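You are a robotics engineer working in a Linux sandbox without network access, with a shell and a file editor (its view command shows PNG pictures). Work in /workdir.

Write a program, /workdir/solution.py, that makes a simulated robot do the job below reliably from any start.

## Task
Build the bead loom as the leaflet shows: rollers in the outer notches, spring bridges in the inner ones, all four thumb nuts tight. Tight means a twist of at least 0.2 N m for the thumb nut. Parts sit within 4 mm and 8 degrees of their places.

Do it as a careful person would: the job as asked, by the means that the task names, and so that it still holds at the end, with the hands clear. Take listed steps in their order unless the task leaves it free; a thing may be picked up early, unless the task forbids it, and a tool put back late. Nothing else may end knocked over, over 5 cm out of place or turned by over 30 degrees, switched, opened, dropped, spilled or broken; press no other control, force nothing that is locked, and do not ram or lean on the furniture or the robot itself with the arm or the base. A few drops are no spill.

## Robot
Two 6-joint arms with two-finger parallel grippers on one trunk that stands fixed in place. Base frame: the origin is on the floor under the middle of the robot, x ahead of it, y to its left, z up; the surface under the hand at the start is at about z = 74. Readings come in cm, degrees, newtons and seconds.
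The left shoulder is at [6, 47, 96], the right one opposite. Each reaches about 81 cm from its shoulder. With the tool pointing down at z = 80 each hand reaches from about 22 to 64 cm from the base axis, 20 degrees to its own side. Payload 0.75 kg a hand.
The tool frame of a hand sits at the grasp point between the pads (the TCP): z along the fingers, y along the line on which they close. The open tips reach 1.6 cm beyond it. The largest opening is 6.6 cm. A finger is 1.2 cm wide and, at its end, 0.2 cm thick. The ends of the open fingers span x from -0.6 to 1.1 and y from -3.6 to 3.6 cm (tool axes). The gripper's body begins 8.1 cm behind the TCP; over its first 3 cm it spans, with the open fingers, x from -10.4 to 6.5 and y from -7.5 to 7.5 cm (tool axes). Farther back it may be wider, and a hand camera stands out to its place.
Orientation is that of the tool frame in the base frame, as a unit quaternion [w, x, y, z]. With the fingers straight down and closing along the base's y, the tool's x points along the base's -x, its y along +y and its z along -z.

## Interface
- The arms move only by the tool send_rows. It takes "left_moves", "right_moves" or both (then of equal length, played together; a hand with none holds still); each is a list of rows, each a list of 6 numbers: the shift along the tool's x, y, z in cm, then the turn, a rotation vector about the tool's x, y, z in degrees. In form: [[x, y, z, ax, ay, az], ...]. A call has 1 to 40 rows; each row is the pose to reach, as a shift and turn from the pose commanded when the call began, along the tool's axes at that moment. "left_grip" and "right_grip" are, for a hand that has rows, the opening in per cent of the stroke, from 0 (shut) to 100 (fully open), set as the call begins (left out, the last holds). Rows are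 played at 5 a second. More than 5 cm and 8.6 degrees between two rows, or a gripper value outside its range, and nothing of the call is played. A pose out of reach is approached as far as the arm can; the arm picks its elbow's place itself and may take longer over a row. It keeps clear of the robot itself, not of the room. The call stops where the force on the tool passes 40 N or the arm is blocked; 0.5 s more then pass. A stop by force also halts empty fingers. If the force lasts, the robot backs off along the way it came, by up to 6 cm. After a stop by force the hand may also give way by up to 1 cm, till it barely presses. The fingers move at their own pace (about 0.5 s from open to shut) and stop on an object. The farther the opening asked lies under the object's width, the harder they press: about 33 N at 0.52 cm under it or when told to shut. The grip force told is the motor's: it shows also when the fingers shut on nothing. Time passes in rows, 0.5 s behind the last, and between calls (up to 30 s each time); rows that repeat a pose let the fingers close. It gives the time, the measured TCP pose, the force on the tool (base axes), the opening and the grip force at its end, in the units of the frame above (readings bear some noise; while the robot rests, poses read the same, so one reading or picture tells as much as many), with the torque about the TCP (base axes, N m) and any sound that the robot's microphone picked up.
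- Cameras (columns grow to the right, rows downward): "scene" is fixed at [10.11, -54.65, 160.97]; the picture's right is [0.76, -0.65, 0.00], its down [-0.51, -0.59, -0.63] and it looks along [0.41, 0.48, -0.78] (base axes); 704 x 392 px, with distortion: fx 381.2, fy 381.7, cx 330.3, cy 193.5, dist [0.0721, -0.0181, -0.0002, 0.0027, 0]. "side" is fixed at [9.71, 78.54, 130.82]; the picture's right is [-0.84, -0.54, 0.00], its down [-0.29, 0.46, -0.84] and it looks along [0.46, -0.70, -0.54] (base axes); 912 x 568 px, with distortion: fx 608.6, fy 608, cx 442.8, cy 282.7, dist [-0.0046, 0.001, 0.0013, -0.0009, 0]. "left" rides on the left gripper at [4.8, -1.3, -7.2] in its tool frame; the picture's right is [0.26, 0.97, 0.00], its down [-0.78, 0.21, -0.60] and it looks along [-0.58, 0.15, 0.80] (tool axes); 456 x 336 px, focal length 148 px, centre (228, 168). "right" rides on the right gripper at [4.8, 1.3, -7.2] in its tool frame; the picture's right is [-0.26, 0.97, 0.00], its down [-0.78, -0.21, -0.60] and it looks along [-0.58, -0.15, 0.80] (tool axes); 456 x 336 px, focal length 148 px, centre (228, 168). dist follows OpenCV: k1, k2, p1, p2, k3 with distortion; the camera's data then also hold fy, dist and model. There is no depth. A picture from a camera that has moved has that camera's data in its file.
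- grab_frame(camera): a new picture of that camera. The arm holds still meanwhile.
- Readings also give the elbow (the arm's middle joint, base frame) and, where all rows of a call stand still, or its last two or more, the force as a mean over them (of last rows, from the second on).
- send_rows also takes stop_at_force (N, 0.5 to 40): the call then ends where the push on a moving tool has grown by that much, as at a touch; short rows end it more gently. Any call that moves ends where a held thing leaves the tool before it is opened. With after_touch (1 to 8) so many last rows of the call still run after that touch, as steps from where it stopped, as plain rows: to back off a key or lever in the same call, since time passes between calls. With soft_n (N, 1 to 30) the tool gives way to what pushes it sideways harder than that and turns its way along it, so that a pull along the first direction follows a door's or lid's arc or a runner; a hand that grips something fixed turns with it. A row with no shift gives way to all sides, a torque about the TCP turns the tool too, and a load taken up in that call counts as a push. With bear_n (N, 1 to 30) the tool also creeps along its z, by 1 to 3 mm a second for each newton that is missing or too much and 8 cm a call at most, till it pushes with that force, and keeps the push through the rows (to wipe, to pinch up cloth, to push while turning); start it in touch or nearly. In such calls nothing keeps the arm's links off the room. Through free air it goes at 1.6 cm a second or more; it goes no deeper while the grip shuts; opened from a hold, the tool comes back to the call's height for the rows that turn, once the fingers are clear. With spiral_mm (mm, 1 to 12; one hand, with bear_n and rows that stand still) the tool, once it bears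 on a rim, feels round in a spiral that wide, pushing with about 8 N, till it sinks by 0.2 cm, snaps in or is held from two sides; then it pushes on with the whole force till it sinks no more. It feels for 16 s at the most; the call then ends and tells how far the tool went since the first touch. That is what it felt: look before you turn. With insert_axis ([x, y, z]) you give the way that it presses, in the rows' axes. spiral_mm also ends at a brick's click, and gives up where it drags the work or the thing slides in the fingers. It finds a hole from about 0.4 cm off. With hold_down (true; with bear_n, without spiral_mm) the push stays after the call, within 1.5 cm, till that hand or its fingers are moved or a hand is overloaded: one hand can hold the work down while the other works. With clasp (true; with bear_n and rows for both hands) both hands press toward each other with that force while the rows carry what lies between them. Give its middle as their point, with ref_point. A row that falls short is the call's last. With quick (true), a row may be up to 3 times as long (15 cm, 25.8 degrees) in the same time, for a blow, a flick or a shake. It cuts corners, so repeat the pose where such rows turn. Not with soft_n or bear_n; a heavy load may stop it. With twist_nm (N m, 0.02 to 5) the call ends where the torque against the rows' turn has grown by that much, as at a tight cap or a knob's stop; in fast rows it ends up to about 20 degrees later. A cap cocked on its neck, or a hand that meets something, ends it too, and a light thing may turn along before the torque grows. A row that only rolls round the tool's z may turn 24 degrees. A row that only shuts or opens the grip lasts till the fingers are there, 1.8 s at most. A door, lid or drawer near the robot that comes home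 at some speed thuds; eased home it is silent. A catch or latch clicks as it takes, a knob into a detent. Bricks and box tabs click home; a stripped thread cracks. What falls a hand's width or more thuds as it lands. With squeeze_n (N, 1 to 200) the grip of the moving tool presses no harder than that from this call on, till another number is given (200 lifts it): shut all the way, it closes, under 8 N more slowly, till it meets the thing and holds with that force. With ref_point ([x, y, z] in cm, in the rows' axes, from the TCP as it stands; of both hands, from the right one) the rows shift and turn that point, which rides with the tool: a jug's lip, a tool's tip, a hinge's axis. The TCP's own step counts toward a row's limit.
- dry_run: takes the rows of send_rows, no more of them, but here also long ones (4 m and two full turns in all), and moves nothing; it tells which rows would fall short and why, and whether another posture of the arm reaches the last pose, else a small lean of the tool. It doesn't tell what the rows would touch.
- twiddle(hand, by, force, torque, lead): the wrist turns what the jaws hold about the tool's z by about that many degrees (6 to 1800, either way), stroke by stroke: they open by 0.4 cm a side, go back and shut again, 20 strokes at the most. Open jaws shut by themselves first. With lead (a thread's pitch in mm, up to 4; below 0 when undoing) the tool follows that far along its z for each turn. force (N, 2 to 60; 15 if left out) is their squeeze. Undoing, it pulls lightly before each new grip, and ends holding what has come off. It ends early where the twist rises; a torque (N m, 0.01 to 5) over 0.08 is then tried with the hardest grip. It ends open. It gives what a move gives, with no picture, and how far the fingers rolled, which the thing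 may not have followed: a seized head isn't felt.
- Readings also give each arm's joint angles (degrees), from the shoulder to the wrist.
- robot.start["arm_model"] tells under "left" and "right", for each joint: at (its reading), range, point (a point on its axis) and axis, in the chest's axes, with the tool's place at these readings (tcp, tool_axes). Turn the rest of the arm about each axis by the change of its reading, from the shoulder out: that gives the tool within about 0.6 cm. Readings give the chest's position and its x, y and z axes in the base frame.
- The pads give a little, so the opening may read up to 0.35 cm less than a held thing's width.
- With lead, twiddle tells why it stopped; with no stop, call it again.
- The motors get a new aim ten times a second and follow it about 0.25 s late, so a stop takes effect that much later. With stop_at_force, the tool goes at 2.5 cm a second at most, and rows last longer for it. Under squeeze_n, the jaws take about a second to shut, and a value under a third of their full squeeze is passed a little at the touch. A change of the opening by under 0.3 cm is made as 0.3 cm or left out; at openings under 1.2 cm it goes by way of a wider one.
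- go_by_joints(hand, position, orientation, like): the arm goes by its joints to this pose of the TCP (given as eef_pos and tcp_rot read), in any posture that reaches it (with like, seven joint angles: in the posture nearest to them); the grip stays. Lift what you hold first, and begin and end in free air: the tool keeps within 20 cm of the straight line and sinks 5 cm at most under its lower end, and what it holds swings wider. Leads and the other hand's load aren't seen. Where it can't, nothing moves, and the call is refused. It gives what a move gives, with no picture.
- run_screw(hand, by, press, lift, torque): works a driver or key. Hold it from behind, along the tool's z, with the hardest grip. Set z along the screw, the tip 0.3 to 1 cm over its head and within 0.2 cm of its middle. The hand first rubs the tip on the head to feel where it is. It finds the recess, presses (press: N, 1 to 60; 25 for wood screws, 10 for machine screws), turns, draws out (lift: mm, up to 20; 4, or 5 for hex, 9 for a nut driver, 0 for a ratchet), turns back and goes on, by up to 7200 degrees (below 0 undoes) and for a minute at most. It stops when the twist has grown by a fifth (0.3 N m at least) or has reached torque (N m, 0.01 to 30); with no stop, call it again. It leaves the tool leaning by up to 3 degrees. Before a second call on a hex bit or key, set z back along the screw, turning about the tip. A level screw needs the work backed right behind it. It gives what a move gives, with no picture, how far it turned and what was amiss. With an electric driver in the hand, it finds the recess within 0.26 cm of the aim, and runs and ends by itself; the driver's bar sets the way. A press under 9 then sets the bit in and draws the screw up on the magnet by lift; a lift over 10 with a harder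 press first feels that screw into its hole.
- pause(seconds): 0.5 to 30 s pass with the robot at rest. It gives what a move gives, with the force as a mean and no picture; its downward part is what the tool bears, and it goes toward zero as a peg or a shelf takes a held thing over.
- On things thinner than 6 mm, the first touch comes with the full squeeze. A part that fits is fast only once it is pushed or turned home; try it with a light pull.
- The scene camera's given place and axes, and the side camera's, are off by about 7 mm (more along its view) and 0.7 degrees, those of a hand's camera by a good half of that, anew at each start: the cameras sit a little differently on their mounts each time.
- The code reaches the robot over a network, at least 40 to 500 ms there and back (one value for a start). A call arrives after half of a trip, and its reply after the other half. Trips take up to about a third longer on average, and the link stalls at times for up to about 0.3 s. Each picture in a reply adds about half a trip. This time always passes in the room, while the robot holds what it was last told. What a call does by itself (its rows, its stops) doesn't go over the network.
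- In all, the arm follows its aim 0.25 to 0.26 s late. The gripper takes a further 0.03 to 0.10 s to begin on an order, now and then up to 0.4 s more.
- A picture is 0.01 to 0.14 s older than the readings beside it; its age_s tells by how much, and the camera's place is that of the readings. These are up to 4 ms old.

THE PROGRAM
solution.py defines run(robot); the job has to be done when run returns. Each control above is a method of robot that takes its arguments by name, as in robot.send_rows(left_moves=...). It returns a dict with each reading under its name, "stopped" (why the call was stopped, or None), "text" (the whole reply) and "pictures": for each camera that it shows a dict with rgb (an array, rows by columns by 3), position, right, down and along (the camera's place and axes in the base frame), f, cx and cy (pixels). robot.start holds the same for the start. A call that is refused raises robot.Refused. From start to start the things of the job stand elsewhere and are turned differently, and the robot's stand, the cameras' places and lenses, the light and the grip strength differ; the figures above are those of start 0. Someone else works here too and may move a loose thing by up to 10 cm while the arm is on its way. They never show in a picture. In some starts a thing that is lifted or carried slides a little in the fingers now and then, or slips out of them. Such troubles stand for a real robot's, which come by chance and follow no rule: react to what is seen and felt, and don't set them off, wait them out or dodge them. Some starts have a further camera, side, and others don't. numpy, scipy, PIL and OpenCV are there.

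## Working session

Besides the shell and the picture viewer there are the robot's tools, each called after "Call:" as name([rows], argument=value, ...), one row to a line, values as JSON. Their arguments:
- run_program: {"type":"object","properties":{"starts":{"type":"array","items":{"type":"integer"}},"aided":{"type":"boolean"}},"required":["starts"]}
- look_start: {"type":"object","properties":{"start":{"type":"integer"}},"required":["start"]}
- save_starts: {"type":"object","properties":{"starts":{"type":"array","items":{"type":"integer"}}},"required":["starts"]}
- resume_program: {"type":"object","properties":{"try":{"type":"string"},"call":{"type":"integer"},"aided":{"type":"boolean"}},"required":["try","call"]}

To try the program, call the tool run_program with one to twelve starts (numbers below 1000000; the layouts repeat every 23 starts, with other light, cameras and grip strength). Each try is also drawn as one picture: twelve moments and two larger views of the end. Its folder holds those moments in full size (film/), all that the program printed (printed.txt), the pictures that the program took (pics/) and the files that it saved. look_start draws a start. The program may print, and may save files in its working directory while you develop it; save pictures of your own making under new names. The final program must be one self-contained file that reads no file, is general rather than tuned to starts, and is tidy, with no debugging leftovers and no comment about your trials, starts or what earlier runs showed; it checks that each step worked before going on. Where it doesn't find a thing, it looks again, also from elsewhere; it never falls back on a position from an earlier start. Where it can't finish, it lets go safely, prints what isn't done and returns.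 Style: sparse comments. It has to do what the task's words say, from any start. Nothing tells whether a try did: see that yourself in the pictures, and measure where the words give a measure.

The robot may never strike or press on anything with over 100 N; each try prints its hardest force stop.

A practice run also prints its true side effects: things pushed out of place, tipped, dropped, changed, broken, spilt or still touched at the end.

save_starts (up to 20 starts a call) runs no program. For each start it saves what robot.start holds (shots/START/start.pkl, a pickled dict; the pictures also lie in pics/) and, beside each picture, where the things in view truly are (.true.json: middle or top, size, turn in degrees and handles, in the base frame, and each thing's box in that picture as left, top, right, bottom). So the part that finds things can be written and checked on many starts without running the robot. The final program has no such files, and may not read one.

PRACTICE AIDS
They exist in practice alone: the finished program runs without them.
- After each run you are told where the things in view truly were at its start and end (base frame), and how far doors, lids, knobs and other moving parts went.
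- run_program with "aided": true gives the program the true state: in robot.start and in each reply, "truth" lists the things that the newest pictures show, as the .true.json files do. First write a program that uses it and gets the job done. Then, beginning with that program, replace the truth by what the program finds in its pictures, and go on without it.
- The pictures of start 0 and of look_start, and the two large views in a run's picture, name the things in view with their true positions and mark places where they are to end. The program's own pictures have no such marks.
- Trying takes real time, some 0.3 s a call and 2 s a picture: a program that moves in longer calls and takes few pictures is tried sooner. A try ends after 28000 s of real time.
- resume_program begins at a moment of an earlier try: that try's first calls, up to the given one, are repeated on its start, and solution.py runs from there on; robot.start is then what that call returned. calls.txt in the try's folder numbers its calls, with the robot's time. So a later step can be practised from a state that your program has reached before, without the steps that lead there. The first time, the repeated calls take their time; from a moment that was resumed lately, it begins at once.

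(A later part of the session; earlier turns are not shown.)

```bash
cd /workdir && cat src/f_scene.py src/g_plan.py
```

```text
# ---------------------------------------------------------------- what stands on the table

COUNTS = {'cheek': 4, 'roller': 2, 'bridge': 2, 'bar': 4, 'nut': 4}
# the ways that a part can rest, as turns from its upright pose
UPRIGHT, ON_SIDE, ON_END, UPSIDE_DOWN = np.eye(3), rot(X * 90), rot(Y * 90), rot(X * 180)
RESTS = {'cheek': [UPRIGHT, ON_SIDE, ON_END, UPSIDE_DOWN], 'roller': [UPRIGHT], 'bridge': [UPRIGHT, ON_SIDE],
         'bar': [UPRIGHT, ON_SIDE], 'nut': [UPRIGHT, ON_END, UPSIDE_DOWN]}
# the rests in which a part may be set down on its way to a seat, the most useful first
STAGES = {'cheek': [UPRIGHT, ON_END, ON_SIDE], 'roller': [UPRIGHT], 'bridge': [UPRIGHT], 'bar': [UPRIGHT],
          'nut': [UPRIGHT, ON_END]}
CELL = 0.5
AREA = np.arange(14, 92, CELL), np.arange(-76, 76, CELL)


def pooled(views, fields, P):
    """Mean over the views of each one's (for, against) at the points P, with the near views counting most."""
    total, flat = 0, P.reshape(len(P), -1, 3)
    for v, field in zip(views, fields):
        u, depth = v.project(flat)
        weight = v.inside(u, depth) * (15 / np.maximum(np.linalg.norm(flat - v.camera()[:3, 3], axis=-1), 15)) ** 2
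        total = total + weight * np.array([sample(f, u) for f in field])
    return (total[0] / (total.sum(0) + 0.02)).reshape(P.shape[:-1]), total.sum(0).reshape(P.shape[:-1])


def nearest_views(views, point, count):
    """The views that show this point best."""
    def worth(v):
        u, depth = v.project(point + grid(*[[-1.5, 1.5]] * 3).reshape(1, -1, 3))
        return (v.inside(u, depth) * sample(v.clear, u)).mean() / np.linalg.norm(point - v.camera()[:3, 3])
    worths = np.array([worth(v) for v in views])
    return [views[i] for i in np.argsort(-worths)[:count] if worths[i] > 0.3 * worths.max()]


class Scene:
    """The base, the mats, the parts, and a map of everything else."""

    def __init__(self, views, before=None):
        self.views, self.parts = list(views), []
        self.base, = self.find_plates('base', 1, PLATE)
        if before:
            same_way = self.base.T[:3, 0] @ before.base.T[:3, 0] > 0
            before.base.T = self.base.T @ pose(R=rot(Z * (0 if same_way else 180)))
            self.base, self.parts = before.base, [b for b in before.parts if b.on]
        self.mats = self.find_plates('mat', 2, MAT)
        self.calibrate([24, 20, 16, 12, 9, 7, 5, 4, 3])
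        self.find_parts(self.views)
        self.calibrate([3, 2, 2])
        self.map_clutter()

    def bodies(self):
        return [self.base] + self.mats + self.parts

    def loose(self):
        return [b for b in self.parts if b.on is None]

    def seated(self):
        return [b for b in self.parts if b.on is self.base]

    def find_plates(self, kind, count, height):
        G = grid(*AREA, [TABLE + height])[:, :, 0]
        share, _ = pooled(self.views, [(v.prob[CLASS[kind]], v.prob[CLASS['table']]) for v in self.views], G)
        gain, found = (share - 0.4).astype(np.float32), []
        window = grid(*[np.arange(-17, 17.1, CELL)] * 2, [0.5]).reshape(-1, 3)
        yaws = np.arange(-90, 90, 5)
        stamps = [(SHAPES[kind].distance(window @ rot(Z * yaw)) < 0).reshape(69, 69).astype(np.float32) for yaw in yaws]
        for _ in range(count):
            scores = np.array([cv2.filter2D(gain, -1, stamp) for stamp in stamps])
            k, i, j = np.unravel_index(scores.argmax(), scores.shape)
            found.append(Body(kind, pose([*G[i, j, :2], TABLE], rot(Z * yaws[k]))))
            gain[np.linalg.norm(G - G[i, j], axis=-1) < 18] = -1
        return found

    def floor(self, P):
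        """Height of the table, mat or base under these points."""
        z = np.full(len(P), TABLE)
        for body, top in [(m, MAT) for m in self.mats] + [(self.base, PLATE)]:
            z[(np.abs(apply(inv(body.T), P)[:, :2]) < body.shape.high[:2]).all(1)] = TABLE + top
        return z

    def resting(self, kind, R, point):
        """The pose in which a part with these axes lies over this point."""
        shape = SHAPES[kind]
        P = (shape.edges[::3, :3] - shape.middle) @ R.T + [*point[:2], 0]
        return pose([*point[:2], (self.floor(P) - P[:, 2]).max()] - R @ shape.middle, R)

    def prior(self, body, across=1.0, turn=15.0):
        """What is known of a thing's pose without a picture: it lies level, unless it leans on an edge."""
        if body.kind not in COUNTS:
            level = pose([*body.T[:2, 3], TABLE], frame(body.T[:3, 1], Z))
            return level, [across, across, 0.02, 0.05, 0.05, turn], np.eye(3)
        R = body.T[:3, :3]
        up = R[2] * [0, 1, 1] if body.kind == 'roller' else max(np.r_[np.eye(3), -np.eye(3)], key=R[2].dot)
        if body.kind == 'nut' and not up[2]:
            up = R[2] * [1, 1, 0]
        lean = np.cross(R @ unit(up), Z)
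        level = self.resting(body.kind, rot(unit(lean) * angle(R @ up, Z)) @ R, body.centre())
        rim = apply(level, (body.shape.corners - body.shape.middle) * 1.25 + body.shape.middle)
        if np.ptp(self.floor(rim)) > 0:
            return body.T, [across, across, 0.3, 10, 10, turn], np.eye(3)
        return level, [across, across, 0.08, 2, 2, turn], np.eye(3)

    def calibrate(self, reaches):
        for reach in reaches:
            priors = {b: self.prior(b, 3.0) for b in [self.base] + self.mats + self.loose()}
            adjust(self.views, list(priors) + self.seated(), priors, [reach], play=max(1.0, reach / 6), calibrate=True)

    def judge(self, body, views, votes):
        """The area (cm2) by which the views bear a part out, that as a share of its own, and its edges' share."""
        gain = area = weights = 0
        for v, (pro, contra) in zip(views, votes):
            m = v.mask(body) > 0
            depth = max(v.project(apply(body.pose(v), body.shape.middle))[1], 4)
            weight = np.linalg.norm(body.centre() - v.camera()[:3, 3]) ** -2
            gain += (pro[m].sum() - contra[m].sum()) * (depth / v.f) ** 2 * weight
            area += (pro[m].sum() + contra[m].sum()) * (depth / v.f) ** 2 * weight
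            weights += weight
        found, length = np.sum([v.support(body, self.bodies()) for v in views], 0)
        return gain / weights, gain / (area + 0.1 * weights), found / (length + 1)

    def locate(self, kind, point, views, guess=None):
        """The pose in which a part near this point fits the views best, with its judgement."""
        shape, step = SHAPES[kind], 0.3
        views = nearest_views(views, point, 5)
        votes = [v.votes(kind, self.parts) for v in views]
        if not views:
            return None, (0, 0, 0)
        slide = int((0.5 * shape.radius + 0.6) / step)
        span = np.arange(-slide - shape.radius // step - 2, slide + shape.radius // step + 3) * step
        G = grid(point[0] + span, point[1] + span, TABLE + np.arange(0, 10, step))
        share, seen = pooled(views, votes, G)
        gain = (share - 0.5) * np.minimum(seen * 20, 1)
        slides = grid(*[np.arange(-slide, slide + 1)] * 2, [0]).reshape(-1, 3)
        tries = []
        for rest in RESTS[kind] + [rot(X * 35)] * (kind == 'nut'):
            turns = []
            for yaw in range(0, 360, 15) if kind != 'nut' else range(0, 360 if abs(rest[2, 2]) < 0.9 else 1, 30):
                R = rot(Z * yaw) @ rest
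                cells = np.round((apply(self.resting(kind, R, point), shape.filling) - G[0, 0, 0]) / step).astype(int)
                scores = gain[tuple((cells + slides[:, None]).T)].mean(0)
                turns.append((scores.max(), self.resting(kind, R, point + step * slides[scores.argmax()])))
            turns.sort(key=lambda t: -t[0])
            other = [t for t in turns if 70 < gap(t[1], turns[0][1])[1] and t[0] > turns[0][0] - 0.1]
            tries += turns[:1] + other[:1] * (rest is not UPRIGHT)
        results = []
        tries += [] if guess is None else [(max(t[0] for t in tries), guess)]
        for score, T in tries:
            if score > max(t[0] for t in tries) - 0.3:
                body = Body(kind, T)
                for reach in (7, 5, 3, 2):
                    adjust(views, [body], {body: self.prior(body)}, [reach], self.bodies(), play=0)
                results.append((body, self.judge(body, views, votes)))
        most = max(r[1][0] for r in results)
        return max(results, key=lambda r: r[1][0] / max(most, 0.1) + 0.5 * r[1][1] + r[1][2]
                   + 0.1 * (r[0].T[2, 2] > 0.6))

    def find_parts(self, views):
        """Adds the missing parts that these views show."""
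        for kind, count in COUNTS.items():
            G = grid(*AREA, [TABLE + MAT / 2 + SHAPES[kind].middle[2] + (kind == 'roller')])[:, :, 0]
            untried, failures = np.ones(G.shape[:2]), 0
            while sum(b.kind == kind for b in self.parts) < count and failures < 3:
                share, _ = pooled(views, [v.votes(kind, self.parts) for v in views], G)
                share = ndimage.gaussian_filter(share, 1.0 if kind == 'nut' else 1.8) * untried
                peak = G[np.unravel_index(share.argmax(), share.shape)]
                if share.max() < 0.15:
                    break
                body, (_, fill, edges) = self.locate(kind, peak, views)
                untried[np.linalg.norm(G - peak, axis=-1) < 1.5] = 0
                if fill > 0.35 and edges > 0.25:
                    self.parts.append(body)
                else:
                    failures += 1

    def map_clutter(self):
        """Distances from whatever else stands on the table, by carving away all that the views see through."""
        G = grid(AREA[0][::2], AREA[1][::2], TABLE + np.arange(0.5, 32))
        fields = []
        for v in self.views:
            solid = v.prob[CLASS['other']] + v.prob[CLASS['leaflet']]
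            fields.append((solid * v.clear, (1 - solid) * v.clear))
        share, seen = pooled(self.views, fields, G)
        bare = (share[:, :, 0] < 0.5) & (seen[:, :, 0] > 0.02)
        middle = np.abs(G[0, :, 0, 1] - self.base.T[1, 3]) < 35
        self.front = G[np.argmax(bare[:, middle].mean(1) > 0.7), 0, 0, 0]
        solid = np.cumprod(share * (seen + 0.02) >= 0.8 * seen, axis=2) > 0
        solid[G[:, 0, 0, 0] < self.front + 4] = False
        solid = ndimage.binary_opening(solid, np.ones((2, 2, 1)))
        solid[:, :, 3:] = ndimage.binary_dilation(solid[:, :, 3:], ndimage.generate_binary_structure(2, 1)[..., None])
        self.field = ndimage.distance_transform_edt(~solid) - ndimage.distance_transform_edt(solid) + solid - 0.5
        self.corner = G[0, 0, 0]

    def clutter(self, P):
        return ndimage.map_coordinates(self.field, (P - self.corner).T, order=1, mode='nearest')

    def room(self, P, skip=None):
        """How far each of these points is from everything but the part that is skipped."""
        d = np.minimum(P[:, 2] - TABLE, self.clutter(P))
        for body in self.bodies():
            if skip not in (body, body.on or body) and not isinstance(body.on, Chain):
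                Q = apply(inv(body.pose()), P)
                near = np.maximum(body.shape.low - Q, Q - body.shape.high).max(1) < np.minimum(d, 5)
                if near.any():
                    d[near] = np.minimum(d[near], body.shape.distance(Q[near]))
        return d

    def in_sight(self, body, view):
        """The share of a part's picture that is its own kind, or None where the view doesn't tell."""
        u, depth = view.project(apply(body.pose(view), body.shape.filling))
        pro, contra = (sample(f, u[None])[0] * view.inside(u, depth) for f in view.votes(body.kind))
        return pro.sum() / (pro + contra).sum() if (pro + contra).mean() > 0.5 and depth.max() < 35 else None

    def update(self, view):
        """Fits a new view, and with it the things that it shows. Tells whether the base is where it is believed."""
        seen = {b: self.in_sight(b, view) for b in self.loose()}
        self.parts = [b for b in self.parts if seen.get(b) is None or seen[b] > 0.2]
        tool, poses = view.tool, {b: b.T for b in self.bodies()}
        for search in (False, True):
            if search:
                adjust([view], [self.base], {self.base: self.prior(self.base, 3)}, [24, 18, 13, 10], self.bodies(), play=0)
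            priors = {b: self.prior(b, 0.2, 3) for b in self.loose() if seen[b] is not None}
            priors[self.base] = self.prior(self.base, 0.5, 3)
            priors.update({m: self.prior(m, 0.1, 0.3) for m in self.mats})
            adjust([view], list(priors) + self.seated(), priors, [8, 5, 3, 2, 2], self.bodies())
            found, length = view.support(self.base, self.bodies())
            if found > 0.4 * length - 15:
                return True
            view.tool = tool
            for body, T in poses.items():
                body.T = T
        return False

    def free_spots(self, radius, skip):
        """Level spots on the table, the mats or the base's middle with this much room around them."""
        G = grid(np.arange(self.front + 6, 62, 1.5), np.arange(-46, 46, 1.5), [0.0]).reshape(-1, 3)
        G[:, 2] = self.floor(G)
        ring = np.array([heading(a) * r for a in range(0, 360, 30) for r in (0.5, 1)])
        P = (G[:, None] + radius * ring).reshape(-1, 3)
        level = (self.floor(P) == P[:, 2]).reshape(len(G), -1).all(1)
        for mat in self.mats:
            level &= np.abs(np.abs(apply(inv(mat.T), G)[:, 1]) - 7.5).clip(2) ** 2 \
                + (apply(inv(mat.T), G)[:, 0] + 4.2) ** 2 > (radius + 4) ** 2
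        G = G[level]
        P = (G[:, None] + (radius + 1.2) * ring + 1.2 * Z).reshape(-1, 3)
        return G[(self.room(P, skip).reshape(len(G), -1) > 1.0).all(1) & (self.room(G + 1.2 * Z, skip) > 1.0)]


# ---------------------------------------------------------------- grasps

def hand_points(opening):
    """Points on the fingers and the gripper's body, each with the room that it needs."""
    rings = np.vstack([finger(opening, s, (0, 0.4, 0.8, 1.3, 1.9, 2.6, 3.3, 4.1, 5.0)) for s in SIGNS]).reshape(-1, 4, 3)
    fingers = np.vstack([(1 - t) * rings + t * np.roll(rings, 1, 1) for t in (0, 1 / 3, 2 / 3)]).reshape(-1, 3)
    knuckles = grid(np.linspace(-2.5, 3, 5), [s * (opening / 2 + y) for s in SIGNS for y in (0.7, 2.4)], [-4.5, -6.3])
    body = [grid(np.linspace(-3, 3, 5), np.linspace(-7.5, 7.5, 11), [-8.1]), grid([-3, 3], [-7.5, 7.5], [-11]),
            grid(np.linspace(-10.4, -4, 5), np.linspace(-3, 3, 5), [-8.1]), grid([-10.4], [-3, 3], [-12]),
            grid([4.5, 6.5], np.linspace(-3, 3, 5), [-7.0]), grid([-4, 0, 4], [-4, 0, 4], [-15, -20, -24])]
    P = np.vstack([fingers] + [b.reshape(-1, 3) for b in [knuckles] + body])
    return P, np.clip(0.1 + 0.07 * (TIP[2] - P[:, 2]), 0, 0.7)


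def hand_gap(A, a_opening, B, b_opening):
    """The spare room between two hands."""
    (P, p_need), (Q, q_need) = hand_points(a_opening), hand_points(b_opening)
    return (cdist(apply(A, P), apply(B, Q)) - 3 * (p_need[:, None] + q_need)).min()


class Grasp:
    """The tool's pose on a part before and after the fingers have squared it up, and how awkward that is."""

    def __init__(self, T, hold, width, opening, cost):
        self.T, self.hold, self.width, self.opening, self.cost = T, hold, width, min(opening, OPEN), cost


def pinches(kind):
    """Closing axis, width, play of the open jaws, the fingertips' places, and cost of each way to pinch a part."""
    if kind == 'cheek':
        yield Y, 1.8, 1.6, [(0, 0, 3.0)], 0
        yield Y, 1.8, 1.4, [(x, 0, z) for x in (-1.8, 1.8) for z in (2.2, 3.2)] + [(0, 0, 3.9), (0, 0, 1.6)], 6
        yield Z, SEAT_Z, 1.3, [(x, y, SEAT_Z / 2) for x in (-0.6, 0.6) for y in (-0.3, 0.3)], 5
        yield X, 1.14, 0.6, [(x, y, 4.6) for x in (-2.93, 2.93) for y in (-0.2, 0.2)], 35
    elif kind == 'roller':
        yield Y, 2.2, 1.2, [(0, 0, -0.4)], 0
        yield Y, 2.2, 1.0, [(x, 0, -0.3) for x in (-2, -1, 1, 2)], 6
    elif kind == 'bridge':
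        yield Y, 1.2, 1.4, [(0, 0, 1.2)], 0
        yield Y, 1.2, 1.0, [(x, 0, 1.3) for x in (-2, -1, 1, 2)], 6
        yield Z, 2.9, 1.2, [(x, y, 1.45) for x in (-2.2, 2.2) for y in (-0.3, 0.3)], 5
    elif kind == 'bar':
        yield Y, 1.8, 1.3, [(0, 0, 0.25), (0, 0, 0.85)], 0
        yield Y, 1.8, 0.9, [(x, 0, z) for x in (-1.2, 0, 1.2) for z in (0.4, 0.7)], 6
        yield X, 5.8, 0.8, [(0, y, 0.55) for y in (-0.3, 0.3)], 10
    else:
        for yaw in range(0, 180, 15):
            yield heading(yaw), 2.54, 1.2, [(0, 0, 0.55)], 0
            yield heading(yaw), 2.54, 0.9, [(0, 0, 0.9)], 6


@functools.cache
def grasps(kind):
    out, tip = [], TIP if kind != 'nut' else np.array([0.1, 0, TIP[2]])
    skews = [(s, pose(R=rot(X * s)) @ pose(-tip)) for s in ((0, -12, 12, -24, 24) if kind != 'nut' else (0, -12, 12))]
    for axis, width, play, points, cost in pinches(kind):
        for pitch, sign in itertools.product(range(0, 360, 10), SIGNS):
            A = frame(sign * axis, rot(axis * pitch) @ (Y if axis[2] else Z))
            for point, (skew, S) in itertools.product(points, skews):
                depth = ((point - SHAPES[kind].filling) @ A[:, 2]).max()
                if depth > 0.4 and (abs(skew) < 20 or width < 2.5):
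                    out.append(Grasp(pose(point, A) @ S, pose(point - A @ tip, A), width,
                                     width + play + 0.04 * abs(skew), cost + 1.0 * abs(skew)))
    return out


def symmetries(kind):
    """The turns after which a part looks the same."""
    turns = [rot(Z * t) for t in range(0, 360, 15 if kind == 'nut' else 180)]
    if kind == 'bar':
        turns += [R @ UPSIDE_DOWN for R in turns]
    return [pose(SHAPES[kind].middle - R @ SHAPES[kind].middle, R) for R in turns]


def tilt(T):
    return np.degrees(np.arccos(np.clip(-T[..., 2, 2], -1, 1)))


def crowding(scene, T, opening, part, part_pose):
    """The cost of the little room that the hand has at this pose and on its way down to it."""
    P, need = hand_points(opening)
    P = apply(T, P)
    P, need = np.vstack([P, P + 1.5 * Z, P + 4 * Z]), np.tile(need, 3)
    own = part.shape.distance(apply(inv(part_pose), P)) + 0.15
    spare = (np.minimum(scene.room(P, part), own) - need).min()
    return np.inf if spare < -0.25 else 100 * max(0.1 - spare, 0) + 6 * max(0.6 - spare, 0)


class Place:
    """Where a part may be put: a seat, or a spot from which it can be taken anew."""

    def __init__(self, T, cost, most_tilt, seat=None):
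        self.T, self.cost, self.most_tilt, self.seat = T, cost, most_tilt, seat


def best_plan(scene, arm, part, places, failures=()):
    """The cheapest grasp that both takes a part and puts it in one of these places: cost, grasp, place."""
    if part.on is arm:
        options, first = [arm.grasp], np.zeros(1)
        holds = inv(part.T)[None]
    else:
        options = grasps(part.kind)
        A = part.T @ np.array([g.T for g in options])
        first = arm.strain(A) + [g.cost for g in options] + 0.2 * tilt(A) + 0.004 * tilt(A) ** 2
        for T in failures:
            first += 15 * (np.abs(A - T).max((1, 2)) < 0.6)
        keep = np.flatnonzero(np.isfinite(first) & (tilt(A) < 64) & (np.abs(A[:, 2, 1]) < 0.65))
        options, first = [options[i] for i in keep], first[keep]
        holds = np.array([g.hold for g in options]).reshape(-1, 4, 4)
    costs = np.full((len(places), len(options)), np.inf)
    for row, place in zip(costs, places):
        B = place.T @ holds
        ok = (tilt(B) <= place.most_tilt) & (np.abs(B[:, 2, 1]) < 0.3)
        if ok.any():
            row[ok] = first[ok] + place.cost + arm.strain(B[ok]) + 0.2 * tilt(B[ok]) + 0.004 * tilt(B[ok]) ** 2
    best, at_source, budget = (np.inf, None, None), {}, 600
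    for k in np.argsort(costs, axis=None):
        i, j = divmod(k, len(options))
        place, g, cost = places[i], options[j], costs[i, j]
        if cost >= best[0] or budget < 0:
            break
        if g not in at_source:
            at_source[g] = 0 if part.on is arm else crowding(scene, part.T @ g.T, g.opening, part, part.T)
            budget -= 0.25
        if cost + at_source[g] < best[0]:
            cost += at_source[g] + crowding(scene, place.T @ holds[j], g.width + 0.7, part, place.T)
            best, budget = min(best, (cost, g, place), key=lambda o: o[0]), budget - 1
    return best
```

```bash
cd /workdir && cat src/h_motion.py src/i_job.py
```

```text
# ---------------------------------------------------------------- moving the arms

class Arm(Chain):
    """Moves the tool to true poses, leading each joint's command through its friction."""

    FRICTION = np.array([0.14, 0.76, 0.3, 0.1, 0.1, 0.1])

    def __init__(self, link, name):
        super().__init__(link.state, name)
        self.link, self.sag, self.fix, self.held, self.grasp = link, np.zeros(6), np.zeros(6), None, None
        self.lose_track()

    def read(self, what):
        return self.link.state[f'{self.name}_{what}']

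    def reading(self):
        return reading_of(self.link.state, self.name)

    def tool(self):
        T = self.true(self.reading())
        return screw(T, self.fix, T[:3, 3])

    def wanted(self, T):
        return self.aim(screw(T, -self.fix, T[:3, 3]))

    def home(self):
        return pose([32, 40 * self.side, 98], downward(0))

    def within_reach(self, T):
        toward = unit((self.shoulder - T[:3, 3]) * [1, 1, 0])
        while self.joints(self.wanted(T))[2] < self.LIMITS[0, 2] - 4:
            T = shifted(T, 0.25 * toward)
        return T

    def error(self, T, point=TIP):
        return apply(self.tool(), point) - apply(T, point)

    def settle(self, T, within, point=TIP, tries=3):
        """Goes to a pose, and again till this point of the tool is that near its place across."""
        for _ in range(tries):
            self.go(T, pace=1.0, hold=0)
            error = self.error(T, point)
            if np.hypot(*error[:2]) < within and abs(error[2]) < 0.25:
                break

    def rise(self, height, pace=1.5, **options):
        return self.go(self.within_reach(shifted(self.tool(), height * Z)), pace=pace, hold=0, **options)

    def grip(self, opening):
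        self.stay(1, **self.jaws(opening))

    def jaws(self, opening):
        return {} if opening is None else {self.name + '_grip': float(np.clip(100 * opening / OPEN, 0, 100))}

    def stay(self, rows, **options):
        reply = self.link.call('send_rows', **{self.name + '_moves': [[0.0] * 6] * rows}, **options)
        if reply['stopped'] or 'bear_n' in options:
            self.lose_track()
        return reply

    def roll(self, by, step, sink=0.0, **options):
        """Turns the tool about its own axis in rows of this many degrees, sinking along it."""
        n = int(abs(by) / step) + 1
        rows = [[0, 0, float(sink * t), 0, 0, float(by * t)] for t in np.arange(1, n + 1) / n]
        reply = self.link.call('send_rows', **{self.name + '_moves': rows}, **options)
        self.command = self.joints(self.forward(self.command) @ pose(sink * Z, rot(Z * by)))
        if reply['stopped']:
            self.lose_track()
        return reply

    def line(self, A, B, pace):
        """Poses from A to B, easing in and out, with the wrist rolling the way that it can."""
        first, last = self.joints(A)[5], self.joints(B)[5]
        span = max(np.linalg.norm(B[:3, 3] - A[:3, 3]) / pace, angle(A[:3, 2], B[:3, 2]) / 6, abs(last - first) / 6)
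        n = int(span + 1) + 2 * (span > 2)
        speed = np.minimum(np.minimum(np.arange(n), np.arange(n)[::-1]) + 1, 3)
        poses = [A]
        for t in np.cumsum(speed) / speed.sum():
            T = (1 - t) * A + t * B
            T = pose(T[:3, 3], frame(poses[-1][:3, 1], T[:3, 2]))
            roll = (1 - t) * first + t * last - self.joints(T)[5]
            poses.append(T @ pose(R=rot(Z * roll)))
        return poses[1:]

    def go(self, *targets, pace=3.5, grip=None, **options):
        """Goes through these true poses in straight lines."""
        path = [self.reading()]
        for T in targets:
            path += self.line(path[-1], self.wanted(T), pace)
        return self.link.play({self: path}, **self.jaws(grip), **options)

    def commands(self, path):
        """The joint commands that take the arm along these readings."""
        q, out = self.joints(np.array(path)), [self.command]
        for before, want in zip(q, q[1:]):
            self.lead = np.clip(self.lead + (want - before) * self.FRICTION / 0.1, -self.FRICTION, self.FRICTION)
            step = want + self.lead + self.sag - out[-1]
            shift, turn = gap(self.forward(out[-1]), self.forward(out[-1] + step))
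            n = int(max(shift / 4.6, turn / 8.0)) + 1
            out += list(out[-1] + np.outer(np.arange(1, n + 1) / n, step))
        return out

    def arrive(self, origin, command, free):
        """Learns from where the arm has come to rest how its joints stick and, in free air, how they sag."""
        now, before = self.joints(self.reading()), self.joints(origin)
        rest, way = command - self.sag - now, now - before
        moved = (np.abs(self.lead) == self.FRICTION) & ((np.abs(way) > 1) | (way * np.sign(self.lead) > 0.12))
        self.command, self.lead = command, np.where(moved, self.lead, np.clip(rest, -self.FRICTION, self.FRICTION))
        if free:
            self.sag = self.sag + (rest - self.lead) * (1.0 if self.lost or np.abs(way).max() > 12 else 0.45)
            self.lost = False

    def lose_track(self):
        """After a call in which the robot chose the command itself."""
        self.command, self.lead, self.lost = self.joints(self.reading()) + self.sag, np.zeros(6), True


class Link:
    """The robot, with its latest readings."""

    def __init__(self, robot):
        self.robot, self.state = robot, dict(robot.start)

    def call(self, control, **arguments):
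        reply = getattr(self.robot, control)(**arguments)
        self.state.update(reply)
        return reply

    def play(self, paths, hold=1, free=True, **options):
        """Takes each arm along its path of readings; free says that the tools end touching nothing."""
        courses = {arm: arm.commands(path) for arm, path in paths.items()}
        length = max(map(len, courses.values())) + hold
        for i in range(0, length - 1, 40):
            for arm, course in courses.items():
                origin, *poses = map(arm.forward, (course + course[-1:] * length)[:length][i:i + 41])
                steps = [inv(origin) @ T for T in poses]
                options[arm.name + '_moves'] = [np.r_[T[:3, 3], rotvec(T)].tolist() for T in steps]
            reply = self.call('send_rows', **options)
            if reply['stopped']:
                for arm in paths:
                    arm.lose_track()
                return reply
        for arm, path in paths.items():
            arm.arrive(path[0], courses[arm][-1], free)
        return reply


# ---------------------------------------------------------------- looking, reaching, taking

class Trouble(Exception):
    """A step did not work."""


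# x, y (on the arm's own side), z, heading (outward) and forward tilt of the views that survey the table
SURVEY = [(30, 40, 97, 0, 0), (34, 24, 92, 65, 0), (46, 42, 93, 75, 0), (53, 42, 94, 0, 20), (44, 36, 92, -10, 8),
          (50, 28, 93, -90, 0), (44, 15, 92, -90, 10), (36, 8, 92, -25, 10), (33, 20, 90, -10, 0)]
SAFE = TABLE + STUD_TOP + 1.8


class Worker:
    """The two arms with what they know of the table."""

    def __init__(self, robot):
        self.link, self.segment = Link(robot), Segmenter(WEIGHTS)
        self.arms = [Arm(self.link, name) for name in ('left', 'right')]
        self.scene, self.failures = None, []

    def other(self, arm):
        return self.arms[arm is self.arms[0]]

    def picture(self, arm):
        picture = self.link.call('grab_frame', camera=arm.name)['pictures'][arm.name]
        if arm.mount is None:
            arm.mount = given_mount(picture, arm.reading())
        return View(picture, arm, arm.reading(), arm.read('opening'), self.segment(picture['rgb']))

    def survey(self):
        views = []
        for arm in self.arms:
            self.park(arm)
        for arm in self.arms:
            own, arm.fix = [], np.zeros(6)
            for x, y, z, yaw, lean in SURVEY:
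                T = pose([x, arm.side * y, z], downward(arm.side * yaw) @ rot(Y * -lean))
                arm.go(shifted(T, 3 * Z * bool(self.scene and y < 30)))
                own.append(self.picture(arm))
            arm.go(arm.home())
            if not self.scene:
                arm.mount = find_mount(own, arm.mount)
            views += own
        self.scene = Scene(views, self.scene)

    def look(self, arm):
        if arm.held:
            self.check_grip(arm)
        view = self.picture(arm)
        if not self.scene.update(view):
            raise Trouble('the base is not where it was')
        arm.fix = offset(arm.true(view.reading), view.tool)
        if arm.held:
            self.refit_held(arm.held, view)
        return view

    def refit_held(self, part, view):
        pro, contra = view.votes(part.kind)
        tries = [Body(part.kind, pose(TIP + [x, 0, z], rot(Y * pitch)) @ pose(-TIP) @ part.T, part.on)
                 for x in (0, -0.4, 0.4) for z in (0, -0.4, 0.4) for pitch in (0, -12, 12)]
        tries.sort(key=lambda b: (contra - pro)[view.mask(b) > 0].sum())
        results = []
        for body in [Body(part.kind, part.T, part.on)] + tries[:2]:
            adjust([view], [body], {body: (part.T, [0.4, 0.06, 0.4, 2, 8, 2], view.tool[:3, :3])},
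                   [6, 4, 3, 2, 2], play=0)
            found, length = view.support(body, [])
            results.append((found - 0.4 * length, body.T))
        part.T = max(results, key=lambda r: r[0])[1]

    def check_grip(self, arm):
        if arm.read('opening') < 0.35:
            part, arm.held = arm.held, None
            self.scene.parts.remove(part)
            raise Trouble(f'the {part.kind} has slipped out')

    def move(self, arm, *targets, **options):
        reply = arm.go(*targets, **options)
        if arm.held:
            self.check_grip(arm)
        if reply['stopped']:
            raise Trouble('the hand was stopped: ' + reply['stopped'])

    def travel(self, arm, T, grip=None):
        """Takes the hand to a pose: straight where the way is clear, else over the top of everything."""
        P, need = hand_points(max(grip or 0, arm.read('opening')))
        if arm.held:
            P = np.vstack([P, apply(arm.held.T, arm.held.shape.edges[::4, :3])])
            need = np.r_[need, np.full(len(P) - len(need), 0.3)]
        A = arm.tool()

        def raised(B):
            return arm.within_reach(shifted(B, Z * max(SAFE - apply(B, P)[:, 2].min(), 0)))

        def spare(stops):
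            poses = [B for a, b in zip(stops, stops[1:]) for B in arm.line(a, b, 2)]
            return (self.scene.room(np.vstack([apply(B, P) for B in poses])).reshape(len(poses), -1) - need).min()

        if spare([A, T]) > (0.6 if gap(A, T)[0] < 8 else 4):
            stops = [T]
        else:
            stops = [raised(A), raised(T)]
            back = raised(pose(0.5 * (A + T)[:3, 3] * [0, 1, 1] + [38, 0, 2], downward(-20 * arm.side)))
            if spare(stops) < min(0, spare([stops[0], back, stops[1]]) - 1):
                stops.insert(1, back)
            stops.append(T)
        stops = [b for a, b in zip([A] + stops, stops) if b is stops[-1] or max(gap(a, b)) > 0.3]
        if grip is not None and len(stops) > 1:
            self.move(arm, stops.pop(0), hold=0)
        if gap(A, T)[0] > 12:
            arm.fix = np.zeros(6)
        self.move(arm, *stops, grip=grip, pace=2.5 if arm.held else 3.5)

    def park(self, arm):
        if not self.scene:
            arm.go(arm.home(), grip=OPEN)
        elif gap(arm.tool(), arm.home())[0] > 3:
            self.travel(arm, arm.home(), None if arm.held else OPEN)

    def overlook(self, arm, T):
        """Looks at the place of a grasp from just over it."""
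        P, need = hand_points(OPEN)
        spot = arm.within_reach(shifted(T, 3 * Z - 4 * T[:3, 2]))
        while (self.scene.room(apply(spot, P)) - need).min() < 0.6 and spot[2, 3] < SAFE + 4:
            spot = arm.within_reach(shifted(spot, Z))
        self.travel(arm, spot, OPEN)
        return self.look(arm)

    def inspect(self, arm, part, T):
        view = self.overlook(arm, T)
        if part not in self.scene.parts:
            raise Trouble(f'the {part.kind} is no longer where it was')
        self.scene.parts.remove(part)
        body, (_, fill, edges) = self.scene.locate(part.kind, part.centre(), [view], part.T)
        if fill < 0.5 or edges < 0.3:
            raise Trouble(f'the {part.kind} does not look as it should')
        part.T = body.T
        self.scene.parts.append(part)

    def descend(self, arm, T, opening, height):
        """Lowers the open fingers to a grasp from this high over it."""
        self.travel(arm, arm.within_reach(shifted(T, (height + 1) * Z)), opening)
        arm.settle(shifted(T, height * Z), 0.15)
        self.move(arm, T, pace=0.8)
        if abs(arm.error(T)[2]) > 0.12 or np.linalg.norm(arm.error(T)) > 0.22:
            self.move(arm, T, free=abs(arm.error(T)[2]) < 0.3)
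        if arm.error(T)[2] > 0.5:
            raise Trouble('the fingers do not get down')

    def close_on(self, arm, part, g):
        missed = inv(part.pose() @ g.T) @ arm.tool()
        arm.grip(0)
        if not g.width - 0.5 < arm.read('opening') < g.width + 0.7:
            raise Trouble(f'the fingers did not close on the {part.kind}')
        part.T = inv(shifted(g.hold, g.hold[:3, :3] @ (missed[:3, 3] * [1, 0, 1])))
        part.on, arm.held, arm.grasp = arm, part, g

    def take(self, arm, part, g):
        T = part.T @ g.T
        self.failures.append(T)
        self.descend(arm, T, g.opening, min(part.centre()[2] + part.shape.middle[2] - apply(T, TIP)[2] + 0.7, 3))
        self.close_on(arm, part, g)
        arm.rise(3)
        self.check_grip(arm)
        self.failures.pop()

    def release(self, arm, play=0.8):
        part, arm.held = arm.held, None
        part.T, part.on = part.pose(), None
        arm.grip(arm.read('opening') + play)
        return part

    def set_down(self, arm, T):
        part = arm.held
        self.travel(arm, arm.within_reach(shifted(T @ inv(part.T), 2.5 * Z)))
        self.look(arm)
        A = T @ inv(part.T)
        self.move(arm, shifted(A, 0.5 * Z), pace=1)
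        self.move(arm, shifted(A, -0.2 * Z), pace=0.3, free=False)
        self.release(arm, 1.0)
        part.T = self.scene.resting(part.kind, T[:3, :3], part.centre())
        arm.rise(4)
```

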